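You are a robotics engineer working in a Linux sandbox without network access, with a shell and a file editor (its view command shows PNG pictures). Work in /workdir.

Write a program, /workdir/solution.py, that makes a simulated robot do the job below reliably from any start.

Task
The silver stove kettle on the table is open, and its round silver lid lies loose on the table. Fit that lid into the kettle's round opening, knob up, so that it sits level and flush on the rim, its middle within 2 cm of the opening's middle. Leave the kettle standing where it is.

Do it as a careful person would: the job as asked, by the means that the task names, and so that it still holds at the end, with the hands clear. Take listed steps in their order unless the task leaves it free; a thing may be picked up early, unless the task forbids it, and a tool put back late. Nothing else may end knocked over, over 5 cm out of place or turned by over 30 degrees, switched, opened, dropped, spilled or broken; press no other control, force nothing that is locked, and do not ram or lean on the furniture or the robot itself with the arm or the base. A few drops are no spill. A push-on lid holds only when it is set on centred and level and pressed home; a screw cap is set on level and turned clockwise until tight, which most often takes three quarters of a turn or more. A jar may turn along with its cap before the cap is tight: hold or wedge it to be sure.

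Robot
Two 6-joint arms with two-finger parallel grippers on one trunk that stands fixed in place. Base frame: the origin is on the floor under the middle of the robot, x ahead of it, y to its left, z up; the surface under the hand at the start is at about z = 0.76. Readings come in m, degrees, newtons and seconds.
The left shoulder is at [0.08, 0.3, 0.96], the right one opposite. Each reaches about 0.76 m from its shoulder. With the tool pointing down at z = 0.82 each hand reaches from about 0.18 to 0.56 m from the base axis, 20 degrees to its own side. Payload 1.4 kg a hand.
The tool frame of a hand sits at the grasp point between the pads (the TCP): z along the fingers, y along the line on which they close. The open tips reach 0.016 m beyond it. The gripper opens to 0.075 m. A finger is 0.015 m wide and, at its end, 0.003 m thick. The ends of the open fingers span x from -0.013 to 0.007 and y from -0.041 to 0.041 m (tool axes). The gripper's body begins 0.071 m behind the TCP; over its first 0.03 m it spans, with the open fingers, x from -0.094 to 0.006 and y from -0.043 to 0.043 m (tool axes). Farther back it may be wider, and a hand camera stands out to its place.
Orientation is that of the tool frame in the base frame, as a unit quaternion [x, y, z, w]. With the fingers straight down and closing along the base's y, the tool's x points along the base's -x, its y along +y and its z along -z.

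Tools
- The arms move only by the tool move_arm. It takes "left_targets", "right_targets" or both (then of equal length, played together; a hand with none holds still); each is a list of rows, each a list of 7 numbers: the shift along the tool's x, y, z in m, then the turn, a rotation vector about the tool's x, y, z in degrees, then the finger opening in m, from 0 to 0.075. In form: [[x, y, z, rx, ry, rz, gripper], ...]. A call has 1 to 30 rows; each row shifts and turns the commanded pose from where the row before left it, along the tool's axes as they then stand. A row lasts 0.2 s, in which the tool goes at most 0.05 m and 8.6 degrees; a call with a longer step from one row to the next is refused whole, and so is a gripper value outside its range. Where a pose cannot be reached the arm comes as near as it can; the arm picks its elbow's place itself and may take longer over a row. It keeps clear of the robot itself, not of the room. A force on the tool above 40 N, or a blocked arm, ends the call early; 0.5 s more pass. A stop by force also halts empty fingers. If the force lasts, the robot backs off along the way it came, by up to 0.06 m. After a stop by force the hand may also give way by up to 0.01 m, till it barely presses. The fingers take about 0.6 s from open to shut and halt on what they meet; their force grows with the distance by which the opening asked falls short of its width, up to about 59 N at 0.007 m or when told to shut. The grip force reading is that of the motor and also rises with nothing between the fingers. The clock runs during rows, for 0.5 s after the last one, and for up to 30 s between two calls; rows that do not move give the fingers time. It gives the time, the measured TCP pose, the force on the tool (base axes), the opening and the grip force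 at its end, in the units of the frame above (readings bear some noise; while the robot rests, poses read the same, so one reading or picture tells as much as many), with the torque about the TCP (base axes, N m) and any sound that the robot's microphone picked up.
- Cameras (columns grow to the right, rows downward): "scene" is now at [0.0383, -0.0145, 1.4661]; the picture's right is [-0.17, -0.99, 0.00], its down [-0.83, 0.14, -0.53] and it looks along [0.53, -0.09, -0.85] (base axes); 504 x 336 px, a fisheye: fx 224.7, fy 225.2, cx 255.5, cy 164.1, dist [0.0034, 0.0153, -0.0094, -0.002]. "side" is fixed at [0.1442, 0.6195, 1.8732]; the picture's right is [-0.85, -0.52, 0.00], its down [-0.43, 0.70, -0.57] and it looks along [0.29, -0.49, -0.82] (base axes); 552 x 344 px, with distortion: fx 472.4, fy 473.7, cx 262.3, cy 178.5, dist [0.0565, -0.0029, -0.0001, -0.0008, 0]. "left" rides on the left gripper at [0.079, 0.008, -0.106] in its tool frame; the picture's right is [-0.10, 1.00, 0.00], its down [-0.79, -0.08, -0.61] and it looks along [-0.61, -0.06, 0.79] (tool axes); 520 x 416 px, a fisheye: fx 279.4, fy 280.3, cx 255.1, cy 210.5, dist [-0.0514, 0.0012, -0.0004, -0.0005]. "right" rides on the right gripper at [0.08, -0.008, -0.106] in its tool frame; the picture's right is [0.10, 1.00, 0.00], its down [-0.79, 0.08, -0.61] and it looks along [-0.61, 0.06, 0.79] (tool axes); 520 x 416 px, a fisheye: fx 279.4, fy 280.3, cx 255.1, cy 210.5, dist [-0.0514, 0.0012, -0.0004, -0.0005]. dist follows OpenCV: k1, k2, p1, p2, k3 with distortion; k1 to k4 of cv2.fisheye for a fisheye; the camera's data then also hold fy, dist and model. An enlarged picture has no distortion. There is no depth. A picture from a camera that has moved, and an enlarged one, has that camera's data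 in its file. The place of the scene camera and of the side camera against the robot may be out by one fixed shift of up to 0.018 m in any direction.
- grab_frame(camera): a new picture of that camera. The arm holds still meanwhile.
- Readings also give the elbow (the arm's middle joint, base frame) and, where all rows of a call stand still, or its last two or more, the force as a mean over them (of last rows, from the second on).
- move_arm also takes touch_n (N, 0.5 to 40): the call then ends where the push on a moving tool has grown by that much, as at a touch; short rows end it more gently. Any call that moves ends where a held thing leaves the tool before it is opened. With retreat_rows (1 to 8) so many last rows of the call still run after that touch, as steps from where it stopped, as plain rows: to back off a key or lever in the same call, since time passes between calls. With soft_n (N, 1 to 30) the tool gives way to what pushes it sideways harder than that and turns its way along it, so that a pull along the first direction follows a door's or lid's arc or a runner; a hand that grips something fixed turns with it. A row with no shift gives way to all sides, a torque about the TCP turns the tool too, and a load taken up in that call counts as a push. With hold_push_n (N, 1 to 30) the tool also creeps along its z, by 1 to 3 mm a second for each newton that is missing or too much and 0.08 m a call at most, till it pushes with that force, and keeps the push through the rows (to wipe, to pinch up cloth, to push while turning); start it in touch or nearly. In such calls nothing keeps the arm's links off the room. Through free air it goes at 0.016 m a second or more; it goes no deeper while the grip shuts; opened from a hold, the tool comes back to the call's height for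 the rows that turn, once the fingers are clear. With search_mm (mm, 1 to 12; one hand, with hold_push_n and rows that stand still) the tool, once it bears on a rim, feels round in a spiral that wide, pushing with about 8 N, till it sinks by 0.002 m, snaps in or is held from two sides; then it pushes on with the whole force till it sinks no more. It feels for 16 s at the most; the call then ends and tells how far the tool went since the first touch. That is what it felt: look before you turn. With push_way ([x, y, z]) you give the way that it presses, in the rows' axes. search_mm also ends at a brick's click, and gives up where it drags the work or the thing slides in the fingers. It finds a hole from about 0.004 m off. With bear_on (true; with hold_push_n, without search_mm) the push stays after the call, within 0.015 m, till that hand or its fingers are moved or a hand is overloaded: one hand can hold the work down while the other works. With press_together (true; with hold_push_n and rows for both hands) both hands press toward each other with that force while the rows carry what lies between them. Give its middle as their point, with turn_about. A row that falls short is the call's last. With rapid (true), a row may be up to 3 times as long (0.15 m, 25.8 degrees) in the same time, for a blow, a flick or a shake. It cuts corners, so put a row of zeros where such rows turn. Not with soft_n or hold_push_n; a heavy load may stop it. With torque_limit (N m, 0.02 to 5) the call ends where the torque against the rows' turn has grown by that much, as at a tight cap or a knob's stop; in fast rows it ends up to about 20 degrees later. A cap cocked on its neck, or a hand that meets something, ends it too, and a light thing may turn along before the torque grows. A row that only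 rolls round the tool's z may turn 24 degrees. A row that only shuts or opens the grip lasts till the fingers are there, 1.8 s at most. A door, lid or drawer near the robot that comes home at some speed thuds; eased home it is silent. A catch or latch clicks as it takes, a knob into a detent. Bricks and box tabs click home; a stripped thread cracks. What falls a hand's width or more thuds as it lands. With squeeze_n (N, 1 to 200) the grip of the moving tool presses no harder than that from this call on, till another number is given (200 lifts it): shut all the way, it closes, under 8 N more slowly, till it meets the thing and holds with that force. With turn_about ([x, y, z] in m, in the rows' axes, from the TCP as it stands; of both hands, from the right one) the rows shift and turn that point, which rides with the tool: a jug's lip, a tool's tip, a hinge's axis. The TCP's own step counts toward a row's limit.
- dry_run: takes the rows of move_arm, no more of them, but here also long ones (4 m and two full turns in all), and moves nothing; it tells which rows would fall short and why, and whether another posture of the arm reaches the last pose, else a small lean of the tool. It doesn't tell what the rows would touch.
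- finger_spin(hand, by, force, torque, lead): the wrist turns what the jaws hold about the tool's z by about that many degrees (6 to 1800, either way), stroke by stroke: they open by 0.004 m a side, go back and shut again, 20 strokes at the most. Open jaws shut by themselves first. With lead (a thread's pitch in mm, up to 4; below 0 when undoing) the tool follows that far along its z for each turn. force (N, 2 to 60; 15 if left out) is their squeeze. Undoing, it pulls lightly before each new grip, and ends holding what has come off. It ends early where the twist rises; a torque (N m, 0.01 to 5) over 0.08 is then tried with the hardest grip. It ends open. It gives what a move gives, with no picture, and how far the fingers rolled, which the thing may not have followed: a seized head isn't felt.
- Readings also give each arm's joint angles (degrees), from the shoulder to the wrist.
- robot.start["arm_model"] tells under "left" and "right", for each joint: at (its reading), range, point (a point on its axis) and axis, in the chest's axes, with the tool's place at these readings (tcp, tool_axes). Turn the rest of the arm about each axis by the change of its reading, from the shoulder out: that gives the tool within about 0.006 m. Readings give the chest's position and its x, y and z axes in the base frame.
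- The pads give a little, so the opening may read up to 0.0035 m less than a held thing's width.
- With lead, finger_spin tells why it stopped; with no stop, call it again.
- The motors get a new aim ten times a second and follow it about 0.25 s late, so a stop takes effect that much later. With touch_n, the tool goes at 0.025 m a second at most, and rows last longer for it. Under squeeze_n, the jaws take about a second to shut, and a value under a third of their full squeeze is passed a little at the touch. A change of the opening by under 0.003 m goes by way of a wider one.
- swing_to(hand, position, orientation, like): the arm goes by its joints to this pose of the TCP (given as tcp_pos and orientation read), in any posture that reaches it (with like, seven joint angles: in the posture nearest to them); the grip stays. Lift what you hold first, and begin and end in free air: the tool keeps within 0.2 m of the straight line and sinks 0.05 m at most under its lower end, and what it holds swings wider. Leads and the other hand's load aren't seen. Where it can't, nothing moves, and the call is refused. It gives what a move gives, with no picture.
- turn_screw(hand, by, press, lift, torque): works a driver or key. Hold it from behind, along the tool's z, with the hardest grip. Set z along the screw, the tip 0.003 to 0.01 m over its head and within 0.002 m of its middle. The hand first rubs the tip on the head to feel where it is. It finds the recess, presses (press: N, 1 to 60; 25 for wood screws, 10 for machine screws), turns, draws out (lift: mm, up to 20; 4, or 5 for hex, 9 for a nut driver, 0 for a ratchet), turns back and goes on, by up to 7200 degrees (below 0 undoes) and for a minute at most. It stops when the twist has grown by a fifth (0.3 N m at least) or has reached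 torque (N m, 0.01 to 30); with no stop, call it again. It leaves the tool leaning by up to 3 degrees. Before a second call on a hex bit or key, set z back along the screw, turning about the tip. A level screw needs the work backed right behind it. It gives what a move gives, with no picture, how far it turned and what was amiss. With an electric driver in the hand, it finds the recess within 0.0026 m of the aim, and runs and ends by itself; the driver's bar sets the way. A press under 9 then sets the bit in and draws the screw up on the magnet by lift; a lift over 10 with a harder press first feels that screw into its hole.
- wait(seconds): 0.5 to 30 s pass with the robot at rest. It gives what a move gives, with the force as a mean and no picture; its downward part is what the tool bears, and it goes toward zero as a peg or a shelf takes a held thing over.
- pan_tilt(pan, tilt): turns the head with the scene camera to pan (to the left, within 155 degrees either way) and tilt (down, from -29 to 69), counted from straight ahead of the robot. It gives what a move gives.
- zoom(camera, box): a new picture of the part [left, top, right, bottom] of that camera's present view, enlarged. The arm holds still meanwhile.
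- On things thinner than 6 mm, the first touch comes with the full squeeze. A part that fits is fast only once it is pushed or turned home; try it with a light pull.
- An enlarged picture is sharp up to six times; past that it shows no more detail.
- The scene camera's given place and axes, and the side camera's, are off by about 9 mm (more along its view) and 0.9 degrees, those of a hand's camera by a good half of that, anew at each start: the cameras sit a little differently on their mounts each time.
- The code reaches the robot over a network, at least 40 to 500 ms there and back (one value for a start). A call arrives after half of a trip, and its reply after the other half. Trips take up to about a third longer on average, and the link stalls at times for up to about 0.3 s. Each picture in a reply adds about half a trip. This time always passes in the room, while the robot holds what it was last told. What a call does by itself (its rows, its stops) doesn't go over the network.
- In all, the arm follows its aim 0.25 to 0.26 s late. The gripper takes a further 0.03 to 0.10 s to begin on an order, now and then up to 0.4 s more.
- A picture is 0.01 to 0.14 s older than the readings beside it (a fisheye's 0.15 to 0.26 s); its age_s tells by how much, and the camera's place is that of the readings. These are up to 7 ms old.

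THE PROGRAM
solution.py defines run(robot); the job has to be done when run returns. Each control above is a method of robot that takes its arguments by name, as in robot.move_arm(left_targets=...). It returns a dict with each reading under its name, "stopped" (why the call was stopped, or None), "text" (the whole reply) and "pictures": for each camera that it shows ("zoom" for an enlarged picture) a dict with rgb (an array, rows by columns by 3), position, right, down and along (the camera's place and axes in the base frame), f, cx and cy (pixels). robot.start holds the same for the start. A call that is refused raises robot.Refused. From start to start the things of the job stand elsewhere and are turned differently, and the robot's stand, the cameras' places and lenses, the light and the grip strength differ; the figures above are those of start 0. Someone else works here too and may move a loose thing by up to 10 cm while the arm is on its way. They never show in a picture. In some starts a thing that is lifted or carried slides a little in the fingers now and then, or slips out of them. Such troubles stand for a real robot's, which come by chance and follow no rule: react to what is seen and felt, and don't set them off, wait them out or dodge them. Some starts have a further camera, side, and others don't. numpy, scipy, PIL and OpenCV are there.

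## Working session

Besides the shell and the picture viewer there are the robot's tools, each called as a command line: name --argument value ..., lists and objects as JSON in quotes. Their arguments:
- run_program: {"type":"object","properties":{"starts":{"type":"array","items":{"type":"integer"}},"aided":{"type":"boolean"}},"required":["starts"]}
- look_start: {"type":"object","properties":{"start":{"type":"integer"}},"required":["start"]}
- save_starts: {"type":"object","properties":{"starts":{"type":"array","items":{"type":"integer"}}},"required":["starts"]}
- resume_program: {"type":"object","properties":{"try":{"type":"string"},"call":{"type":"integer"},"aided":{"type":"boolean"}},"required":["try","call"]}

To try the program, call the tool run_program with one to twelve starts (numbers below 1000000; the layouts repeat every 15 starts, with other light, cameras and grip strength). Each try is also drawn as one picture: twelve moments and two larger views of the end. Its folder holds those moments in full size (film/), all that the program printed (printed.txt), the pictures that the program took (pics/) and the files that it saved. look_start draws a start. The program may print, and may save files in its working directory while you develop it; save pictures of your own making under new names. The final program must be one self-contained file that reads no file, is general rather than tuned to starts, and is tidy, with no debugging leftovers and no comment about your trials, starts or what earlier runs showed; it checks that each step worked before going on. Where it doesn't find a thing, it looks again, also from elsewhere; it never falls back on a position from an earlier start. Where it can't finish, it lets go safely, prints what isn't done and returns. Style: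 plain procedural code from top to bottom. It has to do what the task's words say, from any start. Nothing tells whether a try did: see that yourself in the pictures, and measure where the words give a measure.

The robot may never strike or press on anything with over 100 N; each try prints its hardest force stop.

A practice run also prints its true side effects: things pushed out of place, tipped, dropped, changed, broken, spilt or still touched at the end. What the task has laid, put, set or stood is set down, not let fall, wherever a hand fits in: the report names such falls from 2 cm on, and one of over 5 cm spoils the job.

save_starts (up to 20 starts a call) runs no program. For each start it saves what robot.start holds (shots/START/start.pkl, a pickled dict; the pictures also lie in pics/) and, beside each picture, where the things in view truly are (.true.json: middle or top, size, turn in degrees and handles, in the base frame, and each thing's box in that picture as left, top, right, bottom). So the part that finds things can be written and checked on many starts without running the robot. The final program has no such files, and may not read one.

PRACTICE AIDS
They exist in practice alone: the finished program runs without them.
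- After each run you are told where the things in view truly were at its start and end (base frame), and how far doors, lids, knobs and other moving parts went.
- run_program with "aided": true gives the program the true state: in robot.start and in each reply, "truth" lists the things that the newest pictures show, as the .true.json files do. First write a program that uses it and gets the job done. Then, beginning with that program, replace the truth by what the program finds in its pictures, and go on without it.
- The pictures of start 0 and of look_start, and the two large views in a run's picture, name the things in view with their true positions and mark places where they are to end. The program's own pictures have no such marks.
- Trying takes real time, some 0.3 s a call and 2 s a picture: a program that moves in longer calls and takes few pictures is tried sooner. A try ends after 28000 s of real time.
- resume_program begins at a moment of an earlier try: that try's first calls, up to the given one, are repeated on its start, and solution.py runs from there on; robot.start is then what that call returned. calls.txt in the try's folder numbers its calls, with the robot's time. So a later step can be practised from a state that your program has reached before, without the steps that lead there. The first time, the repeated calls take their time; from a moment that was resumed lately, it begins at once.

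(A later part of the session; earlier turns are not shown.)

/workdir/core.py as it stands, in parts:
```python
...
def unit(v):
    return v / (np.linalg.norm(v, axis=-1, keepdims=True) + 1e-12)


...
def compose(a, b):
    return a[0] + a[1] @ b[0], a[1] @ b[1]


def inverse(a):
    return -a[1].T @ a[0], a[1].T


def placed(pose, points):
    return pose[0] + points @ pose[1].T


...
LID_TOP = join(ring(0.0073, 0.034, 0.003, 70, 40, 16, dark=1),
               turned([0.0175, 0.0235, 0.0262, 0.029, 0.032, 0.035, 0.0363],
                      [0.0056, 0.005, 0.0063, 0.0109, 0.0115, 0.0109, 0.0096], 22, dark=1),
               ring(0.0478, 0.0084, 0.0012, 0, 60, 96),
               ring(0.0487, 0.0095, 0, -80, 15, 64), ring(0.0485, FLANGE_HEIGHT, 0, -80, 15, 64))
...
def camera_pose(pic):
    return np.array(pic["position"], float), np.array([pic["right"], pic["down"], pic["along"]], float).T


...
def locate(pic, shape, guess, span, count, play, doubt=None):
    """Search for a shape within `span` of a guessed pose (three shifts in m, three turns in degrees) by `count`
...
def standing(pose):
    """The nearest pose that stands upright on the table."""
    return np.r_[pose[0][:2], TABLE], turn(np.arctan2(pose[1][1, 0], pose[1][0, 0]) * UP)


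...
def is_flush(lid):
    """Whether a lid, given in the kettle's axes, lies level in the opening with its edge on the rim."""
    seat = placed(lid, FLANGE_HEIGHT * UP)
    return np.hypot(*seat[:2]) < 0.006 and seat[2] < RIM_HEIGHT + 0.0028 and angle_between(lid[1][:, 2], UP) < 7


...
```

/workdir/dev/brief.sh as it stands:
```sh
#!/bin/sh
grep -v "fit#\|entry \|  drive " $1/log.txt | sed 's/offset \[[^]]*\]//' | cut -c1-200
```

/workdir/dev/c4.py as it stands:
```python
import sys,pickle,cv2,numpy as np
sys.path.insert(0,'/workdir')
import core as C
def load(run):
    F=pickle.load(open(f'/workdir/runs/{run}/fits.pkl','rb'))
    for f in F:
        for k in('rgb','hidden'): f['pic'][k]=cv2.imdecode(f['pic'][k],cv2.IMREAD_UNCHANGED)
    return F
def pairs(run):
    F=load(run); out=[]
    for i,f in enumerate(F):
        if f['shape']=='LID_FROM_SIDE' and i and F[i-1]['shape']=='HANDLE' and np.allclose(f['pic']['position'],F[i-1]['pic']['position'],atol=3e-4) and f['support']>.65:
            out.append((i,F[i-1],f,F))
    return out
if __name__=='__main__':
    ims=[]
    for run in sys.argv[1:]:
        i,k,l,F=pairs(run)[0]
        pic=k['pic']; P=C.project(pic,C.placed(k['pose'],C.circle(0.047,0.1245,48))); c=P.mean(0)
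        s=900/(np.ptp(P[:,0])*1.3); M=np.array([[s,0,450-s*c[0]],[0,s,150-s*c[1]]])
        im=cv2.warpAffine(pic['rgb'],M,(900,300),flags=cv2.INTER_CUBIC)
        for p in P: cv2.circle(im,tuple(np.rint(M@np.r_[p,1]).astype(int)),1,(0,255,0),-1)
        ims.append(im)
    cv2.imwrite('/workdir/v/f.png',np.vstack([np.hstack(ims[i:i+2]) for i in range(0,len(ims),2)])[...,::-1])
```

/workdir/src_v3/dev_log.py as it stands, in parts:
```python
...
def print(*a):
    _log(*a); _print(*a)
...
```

View /workdir/v/f.png

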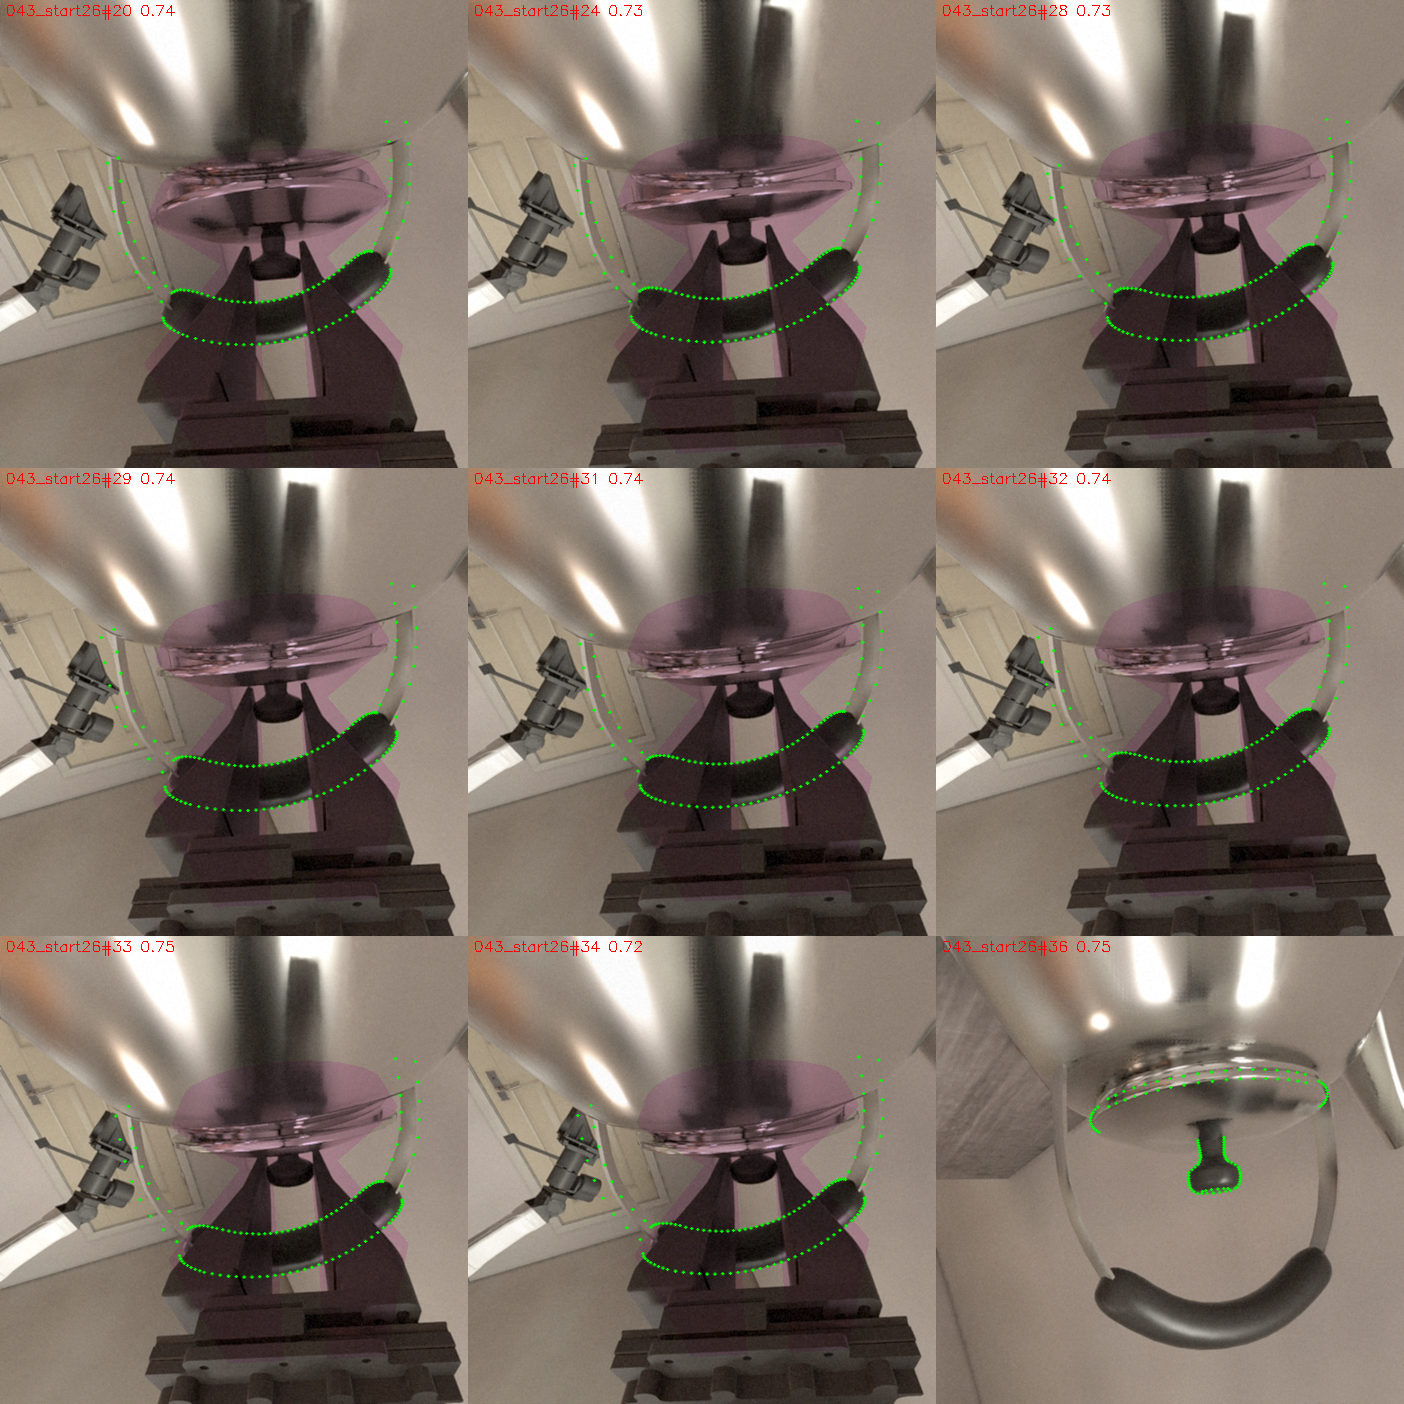

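```bash
cd /workdir/dev; cat > c8.py <<'E'
import sys,glob,os,re,pickle,numpy as np
sys.path.insert(0,'/workdir'); sys.path.insert(0,'/workdir/dev')
import core as C
from c4 import load
np.set_printoptions(precision=1,suppress=True,linewidth=220)
def seqs(run):
    out=[];cur=None
    L=open(f'/workdir/runs/{run}/log.txt').read().split('\n')
    for i,l in enumerate(L):
        if 'hinge_down call' in l: cur=[]
        elif 'let_go call' in l and cur is not None: out.append(cur); cur=None
        elif cur is not None and 'fit#' in l and 'knob believed' in L[i+1]:
            v=[np.array(x.split(),float) for x in re.findall(r'\[([^\]]*)\]',L[i+1])]
            cur.append((int(re.search(r'fit#(\d+)',l)[1]),v[1],v[2] if len(v)>2 else None))
    return out
def methods():
    def A(pic,g): return C.locate(pic,C.HANDLE,g,[0.012]*3+[1.5]*3,1500,0.003)
    def B(pic,g): return C.locate(pic,C.HANDLE,g,[0.004]*3+[0.5]*3,300,0.002)
    def D(pic,g): return C.locate(pic,C.HANDLE,g,[0.002]*3+[0.5]*3,200,0.002)
    return dict(B=B,D=D)
if __name__=='__main__':
  tot={}
  for d in sorted(sum((glob.glob('/workdir/runs/'+p) for p in sys.argv[1:]),[])):
    run=os.path.basename(d)
    if not os.path.exists(d+'/fits.pkl'): continue
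    S=seqs(run)
    if not S: continue
    F=load(run)
    for s in S:
        if len(s)<3: continue
        aided=s[0][2] is not None
        print(run.ljust(12),'orig z',np.array([x[1][2] for x in s]))
        if aided:
            print('        true z    ',np.array([x[1][2]+x[2][2] for x in s])); tot.setdefault('orig',[]).append(np.array([x[2] for x in s])-s[0][2])
        for name,m in methods().items():
            Z=[];K=None;sup=[]
            for i,b,e in s:
                f=F[i]; pic=f['pic']; raw=C.camera_pose(pic)
                fwd=C.unit(pic['pose'][1][:,2]*[1,1,0]); Fr=np.array([fwd,np.cross(C.UP,fwd),C.UP])
                knob=f['pose'][0]+f['pose'][1]@C.standing(f['pose'])[1].T@(Fr.T@b/1000)
                g=f['guess'] if K is None else C.compose(pic['pose'],C.compose(C.inverse(raw),K))
                pose,su=m(pic,g); sup.append(su)
                K=C.compose(raw,C.compose(C.inverse(pic['pose']),pose))
                Z.append(1000*Fr@C.standing(pose)[1]@C.placed(C.inverse(pose),knob))
            Z=np.array(Z); print('       ',name,'   %.2f  '%min(sup),Z[:,2])
            if aided:
                E=np.array([x[1]+x[2] for x in s])-Z; tot.setdefault(name,[]).append(E-E[0])
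  for k,v in tot.items(): print(k,np.vstack(v).mean(0),np.vstack(v).std(0))
E
python3 c8.py '043_start2[569]' '043_start30' '03[7-9]_*' '04[0-2]_*'
```

```text
037_start6   orig z [166.3 164.5 161.6 159.1 157.4 156.4 155.5 154.8 153.2]
        true z     [169. 167. 164. 162. 160. 159. 158. 157. 156.]
        B    0.74   [166.2 164.3 161.4 158.9 157.1 156.1 155.3 154.4 152.8]
        D    0.73   [166.1 164.3 161.3 158.8 157.1 156.1 155.3 154.5 152.7]
038_start8   orig z [168.5 167.9 166.5 166.1 162.2 161.1 160.4 160.2 159.4 159.1 158.9 157.7 156.8 155.9 155.6 155.2]
        true z     [170. 169. 168. 168. 164. 163. 162. 162. 161. 161. 160. 159. 159. 158. 157. 157.]
        B    0.77   [168.6 168.  166.6 166.3 162.5 161.2 160.5 160.2 159.4 159.  158.9 157.8 157.  156.  155.7 155.4]
        D    0.68   [168.6 168.  166.6 166.4 162.4 161.2 160.4 160.1 159.3 158.4 158.3 157.5 156.9 156.  155.7 155.3]
039_start14  orig z [167.9 164.4 161.3 160.7 159.8 159.8 159.4 159.1 158.9 158.7]
        true z     [170. 167. 164. 163. 162. 162. 161. 161. 161. 161.]
        B    0.79   [167.9 164.5 161.4 160.7 159.7 159.4 158.7 158.6 158.6 158.5]
        D    0.52   [167.9 164.5 161.3 160.7 159.6 159.3 158.7 157.5 157.1 157.7]
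040_start17  orig z [167.4 164.  161.7 160.6 159.6 159.1 157.9 156.7 155.7 155.4 154.6]
        true z     [169. 166. 164. 163. 162. 161. 160. 159. 158. 158. 157.]
        B    0.77   [167.3 164.  161.7 160.7 159.9 159.4 158.1 156.8 155.9 155.7 154.9]
        D    0.69   [167.1 163.9 161.7 160.6 159.8 159.3 158.  156.2 155.1 155.2 154.6]
041_start8   orig z [167.9 164.8 161.5 161.2 159.8 159.6 159.1 158.4 157.9 157.2 156.1 155.7]
        true z     [170. 167. 164. 163. 162. 162. 161. 161. 160. 159. 158. 158.]
        B    0.79   [168.  164.8 161.5 161.1 159.8 159.4 159.  158.5 158.  157.3 156.2 155.7]
        D    0.78   [168.  164.8 161.6 161.1 159.8 159.2 158.7 158.3 157.9 157.1 156.1 155.5]
042_start6   orig z [170.  168.9 168.3 166.6 165.8 165.1 164.1 163.3 162.9 161.  160.5 159.8 159.  158.6 157.4 156.3 155.1 154.6]
        true z     [171. 170. 170. 168. 168. 167. 166. 165. 165. 163. 163. 162. 162. 161. 160. 159. 158. 157.]
        B    0.63   [170.  168.9 168.2 166.5 165.6 164.9 163.9 163.  162.7 160.7 160.1 159.4 158.6 158.2 156.9 155.8 154.6 154. ]
        D    0.63   [170.  168.9 168.1 166.5 165.6 164.9 163.9 163.  162.6 160.7 160.1 159.3 158.5 158.2 156.9 155.8 154.6 154. ]
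042_start6   orig z [169.4 166.1 163.  158.3 155.9 153.2]
        true z     [172. 169. 166. 161. 159. 156.]
        B    0.61   [169.3 166.  162.9 158.1 155.7 152.9]
        D    0.58   [169.2 165.9 162.9 158.1 155.6 152.8]
043_start25  orig z [168.4 165.3 163.9 162.4 160.7 159.5 160.  158.7 158.  157.6 157.5 156.3 155.4 155.8 155.6 153.7]
        B    0.74   [168.6 166.1 164.3 162.6 160.9 160.8 160.5 158.3 157.3 156.9 157.3 156.2 155.4 155.8 155.5 153.7]
        D    0.70   [168.5 166.1 164.3 162.7 161.  160.9 160.5 158.4 156.9 156.2 156.  154.8 153.9 154.2 153.9 152.1]
043_start26  orig z [169.2 167.6 165.8 165.2 164.6 163.3 160.8 160.1 160.  162.9 160.1 157.9 160.3 159.6 160. ]
        B    0.70   [169.8 168.2 166.4 165.8 165.3 164.1 161.7 161.  161.  161.2 160.8 158.8 159.1 157.6 156.8]
        D    0.59   [169.8 168.6 166.8 166.  165.2 164.  161.6 160.9 160.9 161.2 160.2 158.3 158.6 157.2 156.2]
043_start29  orig z [168.9 167.7 167.  163.7 165.1 162.2 162.  156.4 156.7 155.3 154.3]
        B    0.75   [168.9 167.8 167.2 163.9 165.2 161.7 161.8 156.3 157.  156.  154.6]
        D    0.75   [168.7 167.8 167.3 164.1 165.2 161.7 161.6 156.1 156.7 155.6 154.4]
043_start30  orig z [167.3 164.3 163.8 161.5 160.1 157.1 156.9 156.3 155.5 154.1]
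        B    0.77   [167.3 164.6 163.6 161.1 159.6 156.2 156.  155.1 154.4 152.7]
        D    0.73   [167.3 164.8 163.7 161.  159.3 155.8 155.5 154.8 154.  152.4]
orig [ 0.7 -0.   0.4] [0.7 0.7 0.6]
B [ 0.8 -0.   0.5] [0.6 0.6 0.6]
D [0.9 0.1 0.5] [0.7 0.7 0.7]
```

```bash
cd /workdir/dev; grep -h "on table: moved" ../runs/0[1-4]*/log.txt | sed 's/.*moved \([0-9]*\).*/\1/' | sort -n | tail -8 | tr '\n' ' '; echo; cat > c9.py <<'E'
import sys,glob,os,pickle,numpy as np
sys.path.insert(0,'/workdir'); sys.path.insert(0,'/workdir/dev')
import core as C
from c4 import load
np.set_printoptions(precision=1,suppress=True,linewidth=220)
for d in sorted(glob.glob('/workdir/runs/043_*')):
    F=load(os.path.basename(d))
    f=[f for f in F if f['shape']=='OPEN_KETTLE'][-1]
    pic,kettle=f['pic'],f['pose']
    seated = C.placed(kettle, (C.RIM_HEIGHT - C.FLANGE_HEIGHT) * C.UP), kettle[1]
    fits = [C.locate(pic, C.LID_TOP, seated, span, count, 0.003) for span, count in
            (([0.003, 0.003, 0.003, 2, 2, 0.1], 500), ([0.02, 0.02, 0.015, 20, 20, 0.1], 20000))]
    print(d[-7:],[('%.2f'%s,C.is_flush(C.compose(C.inverse(kettle),p))) for p,s in fits])
E
python3 c9.py; python3 -c "
import sys; sys.path.insert(0,'/workdir'); import core as C
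print(len(C.LID_TOP['weight']))"; grep -h "LID_TOP" ../runs/0[2-4]*/log.txt | awk '{print $6}' | sort -n | tr '\n' ' '
```

```text
43 45 45 46 46 49 49 50 
start20 [('0.22', np.True_), ('0.31', np.False_)]
start21 [('0.24', np.True_), ('0.28', np.True_)]
start22 [('0.25', np.True_), ('0.27', np.True_)]
start23 [('0.22', np.True_), ('0.35', np.False_)]
start24 [('0.25', np.True_), ('0.27', np.True_)]
start25 [('0.27', np.True_), ('0.31', np.False_)]
start26 [('0.25', np.True_), ('0.33', np.False_)]
start27 [('0.23', np.True_), ('0.28', np.True_)]
start28 [('0.26', np.True_), ('0.38', np.False_)]
start29 [('0.26', np.True_), ('0.32', np.False_)]
start30 [('0.23', np.True_), ('0.33', np.False_)]
start31 [('0.19', np.True_), ('0.25', np.True_)]
524
0.21 0.22 0.22 0.26 0.29 0.31 0.31 0.33 0.34 0.35 0.37 0.38 0.38 0.38 0.40 0.43 0.44 0.49 0.56 0.62 0.63 0.64 0.64 0.65 0.69 0.69 0.71 0.71 0.72 0.72 0.73 0.73 0.73 0.73 0.73 0.74 0.74 0.74 0.74 0.74 0.75 0.75 0.75 0.75 0.75 0.75 0.75 0.76 0.76 0.76 0.76 0.76 0.77 0.77 0.77 0.77 0.77 0.77 0.77 0.77 0.77 0.77 0.77 0.77 0.77 0.78 0.78 0.78 0.78 0.78 0.78 0.78 0.78 0.78 0.78 0.78 0.78 0.78 0.78 0.78 0.78 0.78 0.78 0.79 0.79 0.79 0.79 0.79 0.79 0.79 0.79 0.79 0.80 0.80 0.80 0.80 0.80 0.80 0.80 0.80 0.80 0.80 0.80 0.80 0.80 0.80 0.80 0.80 0.80 0.80 0.80 0.81 0.81 0.81 0.81 0.81 0.81 0.82 0.82 0.82 0.82 0.82 0.82 0.82 0.82 0.84 
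```

```bash
cd /workdir/dev; cat > c10.py <<'E'
import sys,glob,os,pickle,json,numpy as np
sys.path.insert(0,'/workdir')
np.set_printoptions(precision=3,suppress=True,linewidth=220)
for d in sorted(sum((glob.glob('/workdir/runs/'+p) for p in sys.argv[1:]),[])):
    if not os.path.exists(d+'/fits.pkl'): continue
    F=pickle.load(open(d+'/fits.pkl','rb'))
    L=[f for f in F if f['shape']=='LID_FROM_ABOVE' and f['count']==1500]
    K=[f for f in F if f['shape']=='KETTLE_FROM_ABOVE' and f['count']>1500]
    T=[tuple(np.round(f['truth']['stove kettle lid']['middle'],3)) for f in F if 'stove kettle lid' in f['truth'] and 'middle' in f['truth']['stove kettle lid']]
    U=[]
    for t in T:
        if t[2]<0.785 and (not U or np.linalg.norm(np.subtract(t,U[-1]))>.01): U.append(t)
    print(os.path.basename(d),[f['pose'][0][:2] for f in L],[f['pose'][0][:2] for f in K][:1],np.array(U).tolist())
E
python3 c10.py '043_*' '023_*' '02[0-2]_*' '01*' | cut -c1-220; cat ../shots/0/pics/*scene*.true.json | head -c 600
```

```text
016_start2 [array([ 0.447, -0.186])] [array([0.611, 0.093])] []
017_start2 [array([ 0.447, -0.186])] [array([0.611, 0.094])] []
017_start3 [array([ 0.412, -0.243])] [array([0.497, 0.016])] []
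017_start4 [array([ 0.41, -0.05])] [array([0.487, 0.176])] []
017_start5 [array([ 0.461, -0.202])] [array([0.47 , 0.065])] []
018_start2 [array([ 0.447, -0.186])] [array([0.611, 0.093])] []
018_start3 [array([ 0.412, -0.243])] [array([0.499, 0.015])] []
018_start4 [array([ 0.409, -0.05 ])] [array([0.485, 0.176])] []
018_start5 [array([ 0.461, -0.202]), array([ 0.424, -0.154])] [array([0.474, 0.065])] []
019_start2 [] [] []
020_start3 [] [] []
021_start4 [] [] []
022_start5 [] [] []
023_start0 [array([ 0.557, -0.097])] [array([0.633, 0.194])] []
023_start1 [array([ 0.407, -0.028])] [array([0.553, 0.2  ])] []
023_start10 [array([ 0.449, -0.107])] [array([0.463, 0.194])] []
023_start11 [array([0.502, 0.069])] [array([0.563, 0.278])] []
023_start12 [array([ 0.363, -0.177])] [array([0.569, 0.121])] []
023_start13 [array([ 0.523, -0.006])] [array([0.514, 0.298])] []
023_start14 [array([ 0.446, -0.019])] [array([0.589, 0.174])] []
023_start17 [array([ 0.431, -0.211]), array([ 0.429, -0.214]), array([ 0.423, -0.212])] [array([0.601, 0.068])] []
023_start6 [array([ 0.613, -0.077]), array([ 0.607, -0.076])] [array([0.523, 0.278])] []
023_start7 [array([0.451, 0.054])] [array([0.456, 0.291])] []
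023_start8 [array([0.413, 0.028]), array([0.751, 0.294])] [array([0.546, 0.213])] []
023_start9 [array([ 0.522, -0.073])] [array([0.556, 0.238])] []
043_start20 [array([ 0.442, -0.187])] [array([0.466, 0.081])] []
043_start21 [array([ 0.579, -0.075])] [array([0.495, 0.281])] []
043_start22 [array([0.464, 0.047])] [array([0.461, 0.279])] []
043_start23 [array([0.384, 0.025])] [array([0.518, 0.214])] []
043_start24 [array([ 0.511, -0.056])] [array([0.542, 0.253])] []
043_start25 [array([ 0.446, -0.128])] [array([0.458, 0.174])] []
043_start26 [array([0.524, 0.073])] [array([0.592, 0.281])] []
043_start27 [array([ 0.362, -0.18 ])] [array([0.562, 0.119])] []
043_start28 [array([ 0.534, -0.018])] [array([0.521, 0.281])] []
043_start29 [array([0.457, 0.021])] [array([0.596, 0.217])] []
043_start30 [array([ 0.57, -0.11])] [array([0.642, 0.181])] []
043_start31 [array([ 0.418, -0.033])] [array([0.561, 0.194])] []
{"time_s": 0.0, "things": [{"name": "stove kettle lid", "centre": [0.558, -0.102, 0.778], "size": [0.098, 0.098, 0.037], "yaw": -11.0, "tilt": 0, "foot_top_z": [0.76, 0.797], "handles": [[0.558, -0.102, 0.793]], "box": [241, 133, 267, 154]}, {"name": "stove kettle", "centre": [0.62, 0.188, 0.872], "size": [0.232, 0.199, 0.224], "yaw": -9.0, "tilt": 0, "foot_top_z": [0.76, 0.984], "handles": [[0.636, 0.185, 0.971]], "box": [154, 90, 206, 160]}, {"name": "teapot lid", "centre": [0.74, -0.091, 0.78], "size": [0.086, 0.086, 0.04], "yaw": 90.0, "tilt": 0, "foot_top_z": [0.76, 0.8], "handles": [[0.7
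```

```bash
cd /workdir; sh dev/brief.sh runs/023_start8 | cut -c1-150 | head -90; grep -l "slipped" runs/*/log.txt
```

```text
  0.0 fit_lid call 0
 17.4 survey call 6
 19.1 take_lid call 12
 31.3  grip (0.055,) 0.0551 0.0 (array([ -40. , -218.9,   33. ]), 0)
 37.3  on table: moved 27 knob in tool [58.4 -0.7 85.6]  [[0.415, 0.027, 0.793]]
 41.3  on table: moved 2 knob in tool [ 2.8 -0.2 36.9]  [[0.415, 0.027, 0.793]]
 45.8  on table: moved 2 knob in tool [-0.8 -2.3  4.1]  [[0.415, 0.027, 0.793]]
 50.5  grip (0.0,) 0.0218 27.2 (array([-219.3,  -36.1,   33. ]), 0)
 52.7  in hand: knob [-0.4  0.1  3.8] pitch 36.6 roll -0.1 w 0.0218
 52.7 approach_kettle call 23
 59.2  in hand: knob [-0.6  0.2  4.1] pitch 36.9 roll -0.3 w 0.0218
 59.2  kettle:  knob believed [-138.3   -7.1  232.8] true-believed [2.  2.6 2.2] tilt 33 / 33
 64.8  kettle:  knob believed [-132.4   -2.2  238.6] true-believed [2.6 3.1 2.4] tilt 32 / 33
 64.8 carry_in call 29
 72.5  kettle:  knob believed [-59.2   1.1 184.1] true-believed [1.5 1.7 2.9] tilt 32 / 33
 76.7  kettle:  knob believed [-24.5  -1.1 189.6] true-believed [1.4 0.6 1.4] tilt 32 / 33
 76.7  in hand: knob [-0.7  0.1  4.9] pitch 36.6 roll -0.1 w 0.0218
 76.7 seat_lid call 36
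 86.1  kettle:  knob believed [-22.9   0.4 175.6] true-believed [0.6 1.1 1.4] tilt 31 / 33
 90.7  grip (0.0, 2) 0.0226 5.9 (array([-21.2,   0.8, 172. ]), 31)
 90.7 hinge_down call 44
 92.3  kettle:  knob believed [-19.2  -1.3 169.5] true-believed [0.2 0.1 1.5] tilt 30 / 33
 95.1  kettle:  knob believed [-13.8  -1.9 169.5] true-believed [-0.1  0.4  1.5] tilt 27 / 33
 98.3  kettle:  knob believed [-10.3  -0.4 169.7] true-believed [0.2 0.3 1.3] tilt 27 / 33
101.3  kettle:  knob believed [ -9.3   0.3 167.1] true-believed [0.1 0.8 1.9] tilt 26 / 33
104.9  kettle:  knob believed [ -7.8  -1.2 165.6] true-believed [-0.2  0.3  1.4] tilt 25 / 33
107.7  kettle:  knob believed [ -7.6  -1.  165.4] true-believed [-0.4  0.1  1.6] tilt 24 / 33
111.1  kettle:  knob believed [ -7.3  -1.  165.1] true-believed [0.3 0.2 1.9] tilt 24 / 34
114.7  kettle:  knob believed [ -6.9  -0.9 164.8] true-believed [-0.1  0.1  1.2] tilt 24 / 34
118.5  kettle:  knob believed [ -6.4  -0.8 164.6] true-believed [-0.6  0.1  1.4] tilt 24 / 34
122.2  kettle:  knob believed [ -5.9  -0.  162.7] true-believed [-0.2  0.4  1.3] tilt 23 / 34
126.6  kettle:  knob believed [ -4.1  -0.9 161.4] true-believed [0.1 0.5 1.6] tilt 23 / 33
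130.0  kettle:  knob believed [ -3.5  -0.8 160.6] true-believed [-0.5  0.4  1.4] tilt 23 / 34
133.8  kettle:  knob believed [ -3.1  -0.1 159.5] true-believed [ 0.1 -0.2  1.5] tilt 22 / 34
137.2  kettle:  knob believed [ -2.9   0.1 158.7] true-believed [-0.1 -0.4  2.3] tilt 22 / 34
140.7  kettle:  knob believed [ -2.5   0.1 158.6] true-believed [-0.5 -0.5  2.4] tilt 22 / 34
145.5  kettle:  knob believed [ -1.5  -0.2 158.3] true-believed [-0.5 -0.   1.7] tilt 21 / 34
149.0  kettle:  knob believed [ -1.3   0.  158. ] true-believed [ 0.3 -0.1  2. ] tilt 20 / 34
153.2  kettle:  knob believed [ -1.1   0.  157.9] true-believed [ 0.1 -0.1  2.1] tilt 20 / 34
153.2 ease_home call 80
157.6  kettle:  knob believed [ -0.   -1.1 158. ] true-believed [0.1 0.1 2. ] tilt 19 / 34
161.0  kettle:  knob believed [  0.8  -0.3 156.7] true-believed [0.2 0.4 2.3] tilt 17 / 33
166.0  kettle:  knob believed [  0.8  -0.2 156.8] true-believed [0.2 0.3 2.2] tilt 17 / 34
169.7  kettle:  knob believed [  1.3  -0.2 156.5] true-believed [-0.3  0.3  1.5] tilt 16 / 34
173.7  kettle:  knob believed [  2.6  -2.1 157.1] true-believed [-0.4  0.4  1.9] tilt 15 / 34
176.9  kettle:  knob believed [  2.6  -1.8 156.6] true-believed [-0.4  0.1  2.4] tilt 15 / 33
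181.9  kettle:  knob believed [  2.2  -0.5 155.9] true-believed [-0.1 -0.2  2.1] tilt 14 / 33
185.5  kettle:  knob believed [  5.3  -1.4 158. ] true-believed [-3.3  1.6 -0. ] tilt 14 / 34
185.5 let_go call 96
190.2  grip (0.035, 2) 0.0346 0.0 (array([  3.1,  -0.7, 157. ]), 11)
197.9  kettle: 
197.9  on kettle: seat [ -2.7 -11.4   6. ] tilt 11.8 flush False knob seen [  0.7   6.5 157. ] true (array([  1.,   3., 157.]), 11)
197.9 take_lid_again call 103
202.1  grip (0.042,) 0.0416 0.0 (array([  3.1,  -0.7, 157. ]), 11)
210.2  kettle: 
214.1  kettle: 
217.2  kettle: 
226.5  kettle: 
236.8  kettle: 
240.8  grip (0.0,) 0.019 21.4 (array([  3.2,  -1.7, 157. ]), 10)
243.0 seat_lid call 127
251.9  kettle:  knob believed [-10.3  -3.7 166.1] true-believed [-1.4 -2.9  0.9] tilt 13 / 12
258.9  kettle:  knob believed [ -6.8   0.9 166.6] true-believed [-3.  -3.  -0.6] tilt 13 / 12
268.4  kettle:  knob believed [ -8.   -1.1 164.9] true-believed [-2.7 -2.9 -0.9] tilt 8 / 11
271.3 !! move_arm stopped in row 6 (right hand): the held thing left the tool; the commanded pose is now the measured one []
271.3 Setback: the lid slipped out of the fingers
271.3 fit_lid call 144
284.8 survey call 148
311.6 approach_kettle call 164
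327.4  kettle: 
330.5  kettle: 
330.5  kettle: 
330.5  on kettle: seat [ 5.2 -5.1  5.7] tilt 10.6 flush False knob seen [  2.6  -1.3 156.7] true (array([  1.,  -4., 157.]), 11)
330.5 take_lid_again call 170
335.9  grip (0.042,) 0.0421 0.1 (array([ -3.8,  -1.6, 157. ]), 11)
339.1  kettle: 
342.4  kettle: 
345.4  kettle: 
354.6  kettle: 
360.6  kettle: 
364.5  grip (0.0,) 0.0221 20.8 (array([ -3. ,  -0.5, 158. ]), 10)
367.5 seat_lid call 189
376.5  kettle:  knob believed [  3.9  -0.5 158.2] true-believed [-1.1  1.9  2.8] tilt 8 / 9
386.5  kettle:  knob believed [  3.7  -1.5 158.9] true-believed [-1.6  0.8  2.1] tilt 8 / 9
395.1  kettle:  knob believed [  3.3  -0.8 160.3] true-believed [-2.2 -0.1  1.7] tilt 8 / 9
404.8  kettle:  knob believed [  3.7  -0.6 161.8] true-believed [-1.5 -1.1  2.2] tilt 9 / 9
413.8  kettle:  knob believed [  3.5   1.1 163.9] true-believed [-2.2 -2.9  2.1] tilt 9 / 9
419.8  kettle:  knob believed [  4.1   0.5 163.6] true-believed [-1.9 -2.2  1.4] tilt 10 / 8
424.9  grip (0.0, 2) 0.0226 5.4 (array([  3.4,  -2.5, 163. ]), 10)
424.9 hinge_down call 225
runs/023_start17/log.txt
runs/023_start6/log.txt
runs/023_start8/log.txt
runs/034_start8/log.txt
runs/038_start8/log.txt
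```

View /workdir/runs/023_start8/film.png

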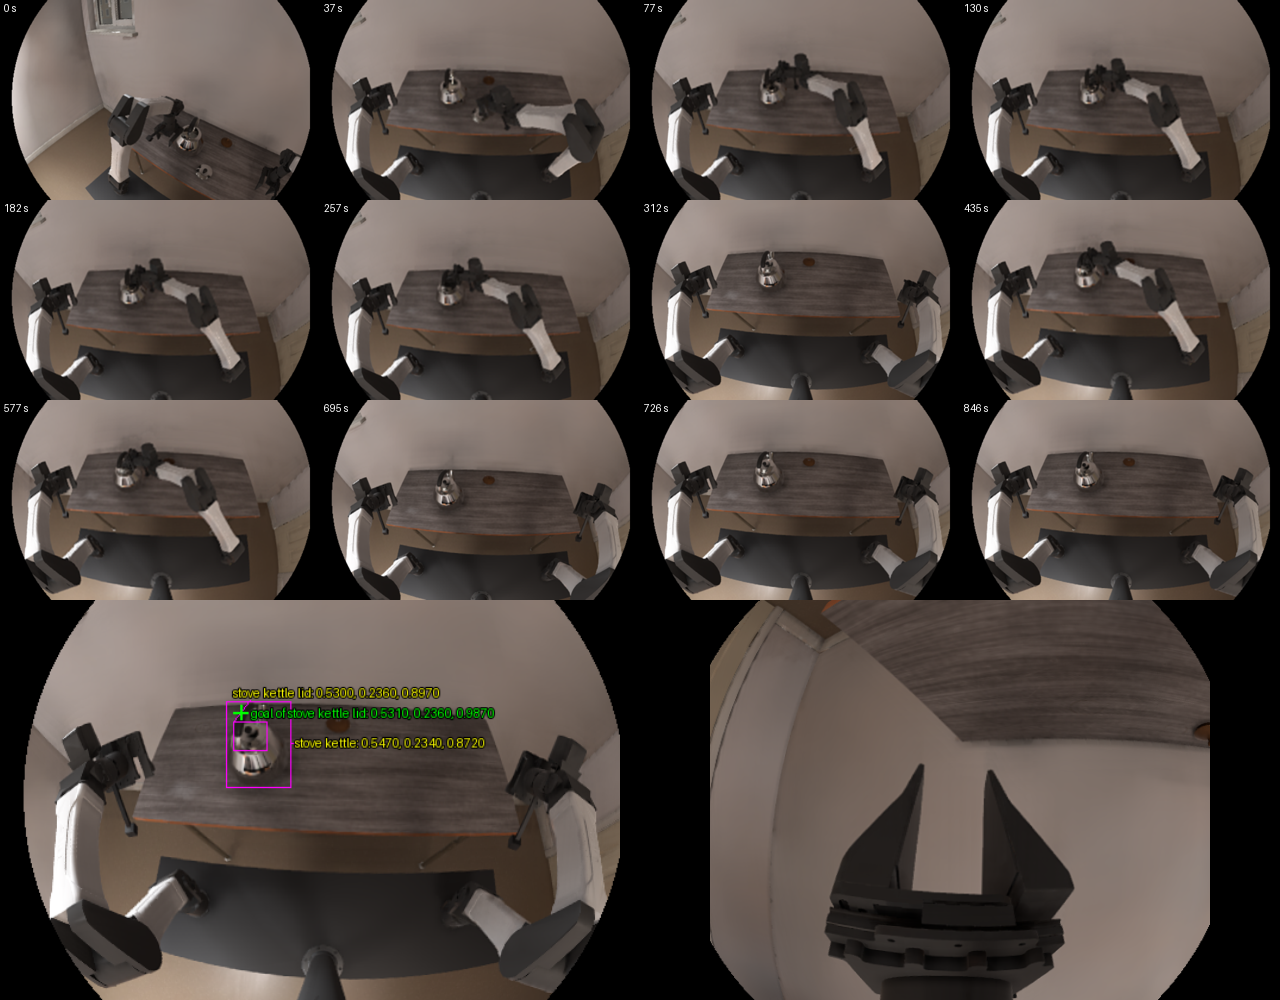

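```bash
cd /workdir; grep -n "LID_FROM_ABOVE\|SMALL_LID\|Setback\|survey" runs/023_start8/log.txt | cut -c1-140 | tail -60
```

```text
8: 17.4 survey call 6
12: 19.1    fit#3 call 10 LID_FROM_ABOVE 0.85 [-126.8   -1.8    0.1] [-0.  -0.1 -0. ]
13: 19.1    fit#4 call 11 LID_FROM_ABOVE 0.92 [-0.1 -0.7 -0.4] [ 0.1 -0.6  0. ]
14: 19.1    fit#5 call 11 SMALL_LID 0.58 [153.4 -51.5  -0.4] [ 0.   0.1 -0. ]
211:271.3 Setback: the lid slipped out of the fingers
217:284.8 survey call 148
221:286.1    fit#60 call 152 LID_FROM_ABOVE 0.48 [145.4 -50.3  -1.1] [-0.   0.1  0. ]
222:286.1    fit#61 call 152 SMALL_LID 0.51 [213.2 255.6  -0. ] [-0. -0. -0.]
223:286.1    fit#62 call 152 LID_FROM_ABOVE 0.26 [ 84.1 256.4   0. ] [-0. -0. -0.]
227:295.3    fit#66 call 156 LID_FROM_ABOVE 0.49 [ 142.8 -248.4   -1.2] [-0.   0.1  0. ]
228:295.3    fit#67 call 156 SMALL_LID 0.46 [210.5  48.3  -0.3] [-0. -0.  0.]
229:295.3    fit#68 call 156 LID_FROM_ABOVE 0.22 [86.3 54.2  0. ] [-0. -0.  0.]
236:311.6    fit#75 call 164 LID_FROM_ABOVE 0.47 [144.9 -51.7  -0.7] [-0.   0.1  0. ]
237:311.6    fit#76 call 164 SMALL_LID 0.45 [230.5 255.4   0. ] [ 0. -0.  0.]
238:311.6    fit#77 call 164 LID_FROM_ABOVE 0.26 [ 87.3 256.5   0. ] [-0. -0.  0.]
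518:685.2 Setback: the lid does not lie flush yet
521:693.3 survey call 361
525:694.7    fit#145 call 365 LID_FROM_ABOVE 0.47 [145.7 -50.5  -1.3] [-0.   0.1  0. ]
526:694.7    fit#146 call 365 SMALL_LID 0.45 [214.4 271.3   0.2] [0. 0. 0.]
527:694.7    fit#147 call 365 LID_FROM_ABOVE 0.22 [98.6 52.3 -0.3] [-0.  0. -0.]
531:704.5    fit#151 call 369 LID_FROM_ABOVE 0.54 [207.1  64.    0. ] [-0. -0.  0.]
532:704.5    fit#152 call 370 LID_FROM_ABOVE 0.23 [ 3.7 -0.3  0.4] [-0.1  0.   0. ]
533:704.5    fit#153 call 370 SMALL_LID 0.58 [ 151.4 -249.6    0. ] [-0.   0.1 -0. ]
534:704.5    fit#154 call 370 LID_FROM_ABOVE 0.18 [185.7 -36.7   0.1] [-0.  0. -0.]
538:715.5    fit#158 call 374 LID_FROM_ABOVE 0.46 [148.5 144.2  -1.2] [-0.   0.2  0. ]
539:715.5    fit#159 call 374 SMALL_LID 0.34 [ 212.4 -443.4    0.2] [-0. -0.  0.]
540:715.5    fit#160 call 374 LID_FROM_ABOVE 0.25 [ 216.4 -453.1    0. ] [ 0.  0. -0.]
544:725.2    fit#164 call 378 LID_FROM_ABOVE 0.49 [145.5 -51.4  -1.2] [-0.   0.1  0. ]
545:725.2    fit#165 call 378 SMALL_LID 0.39 [213.2 280.   -0.1] [-0. -0. -0.]
546:725.2    fit#166 call 378 LID_FROM_ABOVE 0.22 [218.8 276.7  -0.1] [-0.  0.  0.]
```

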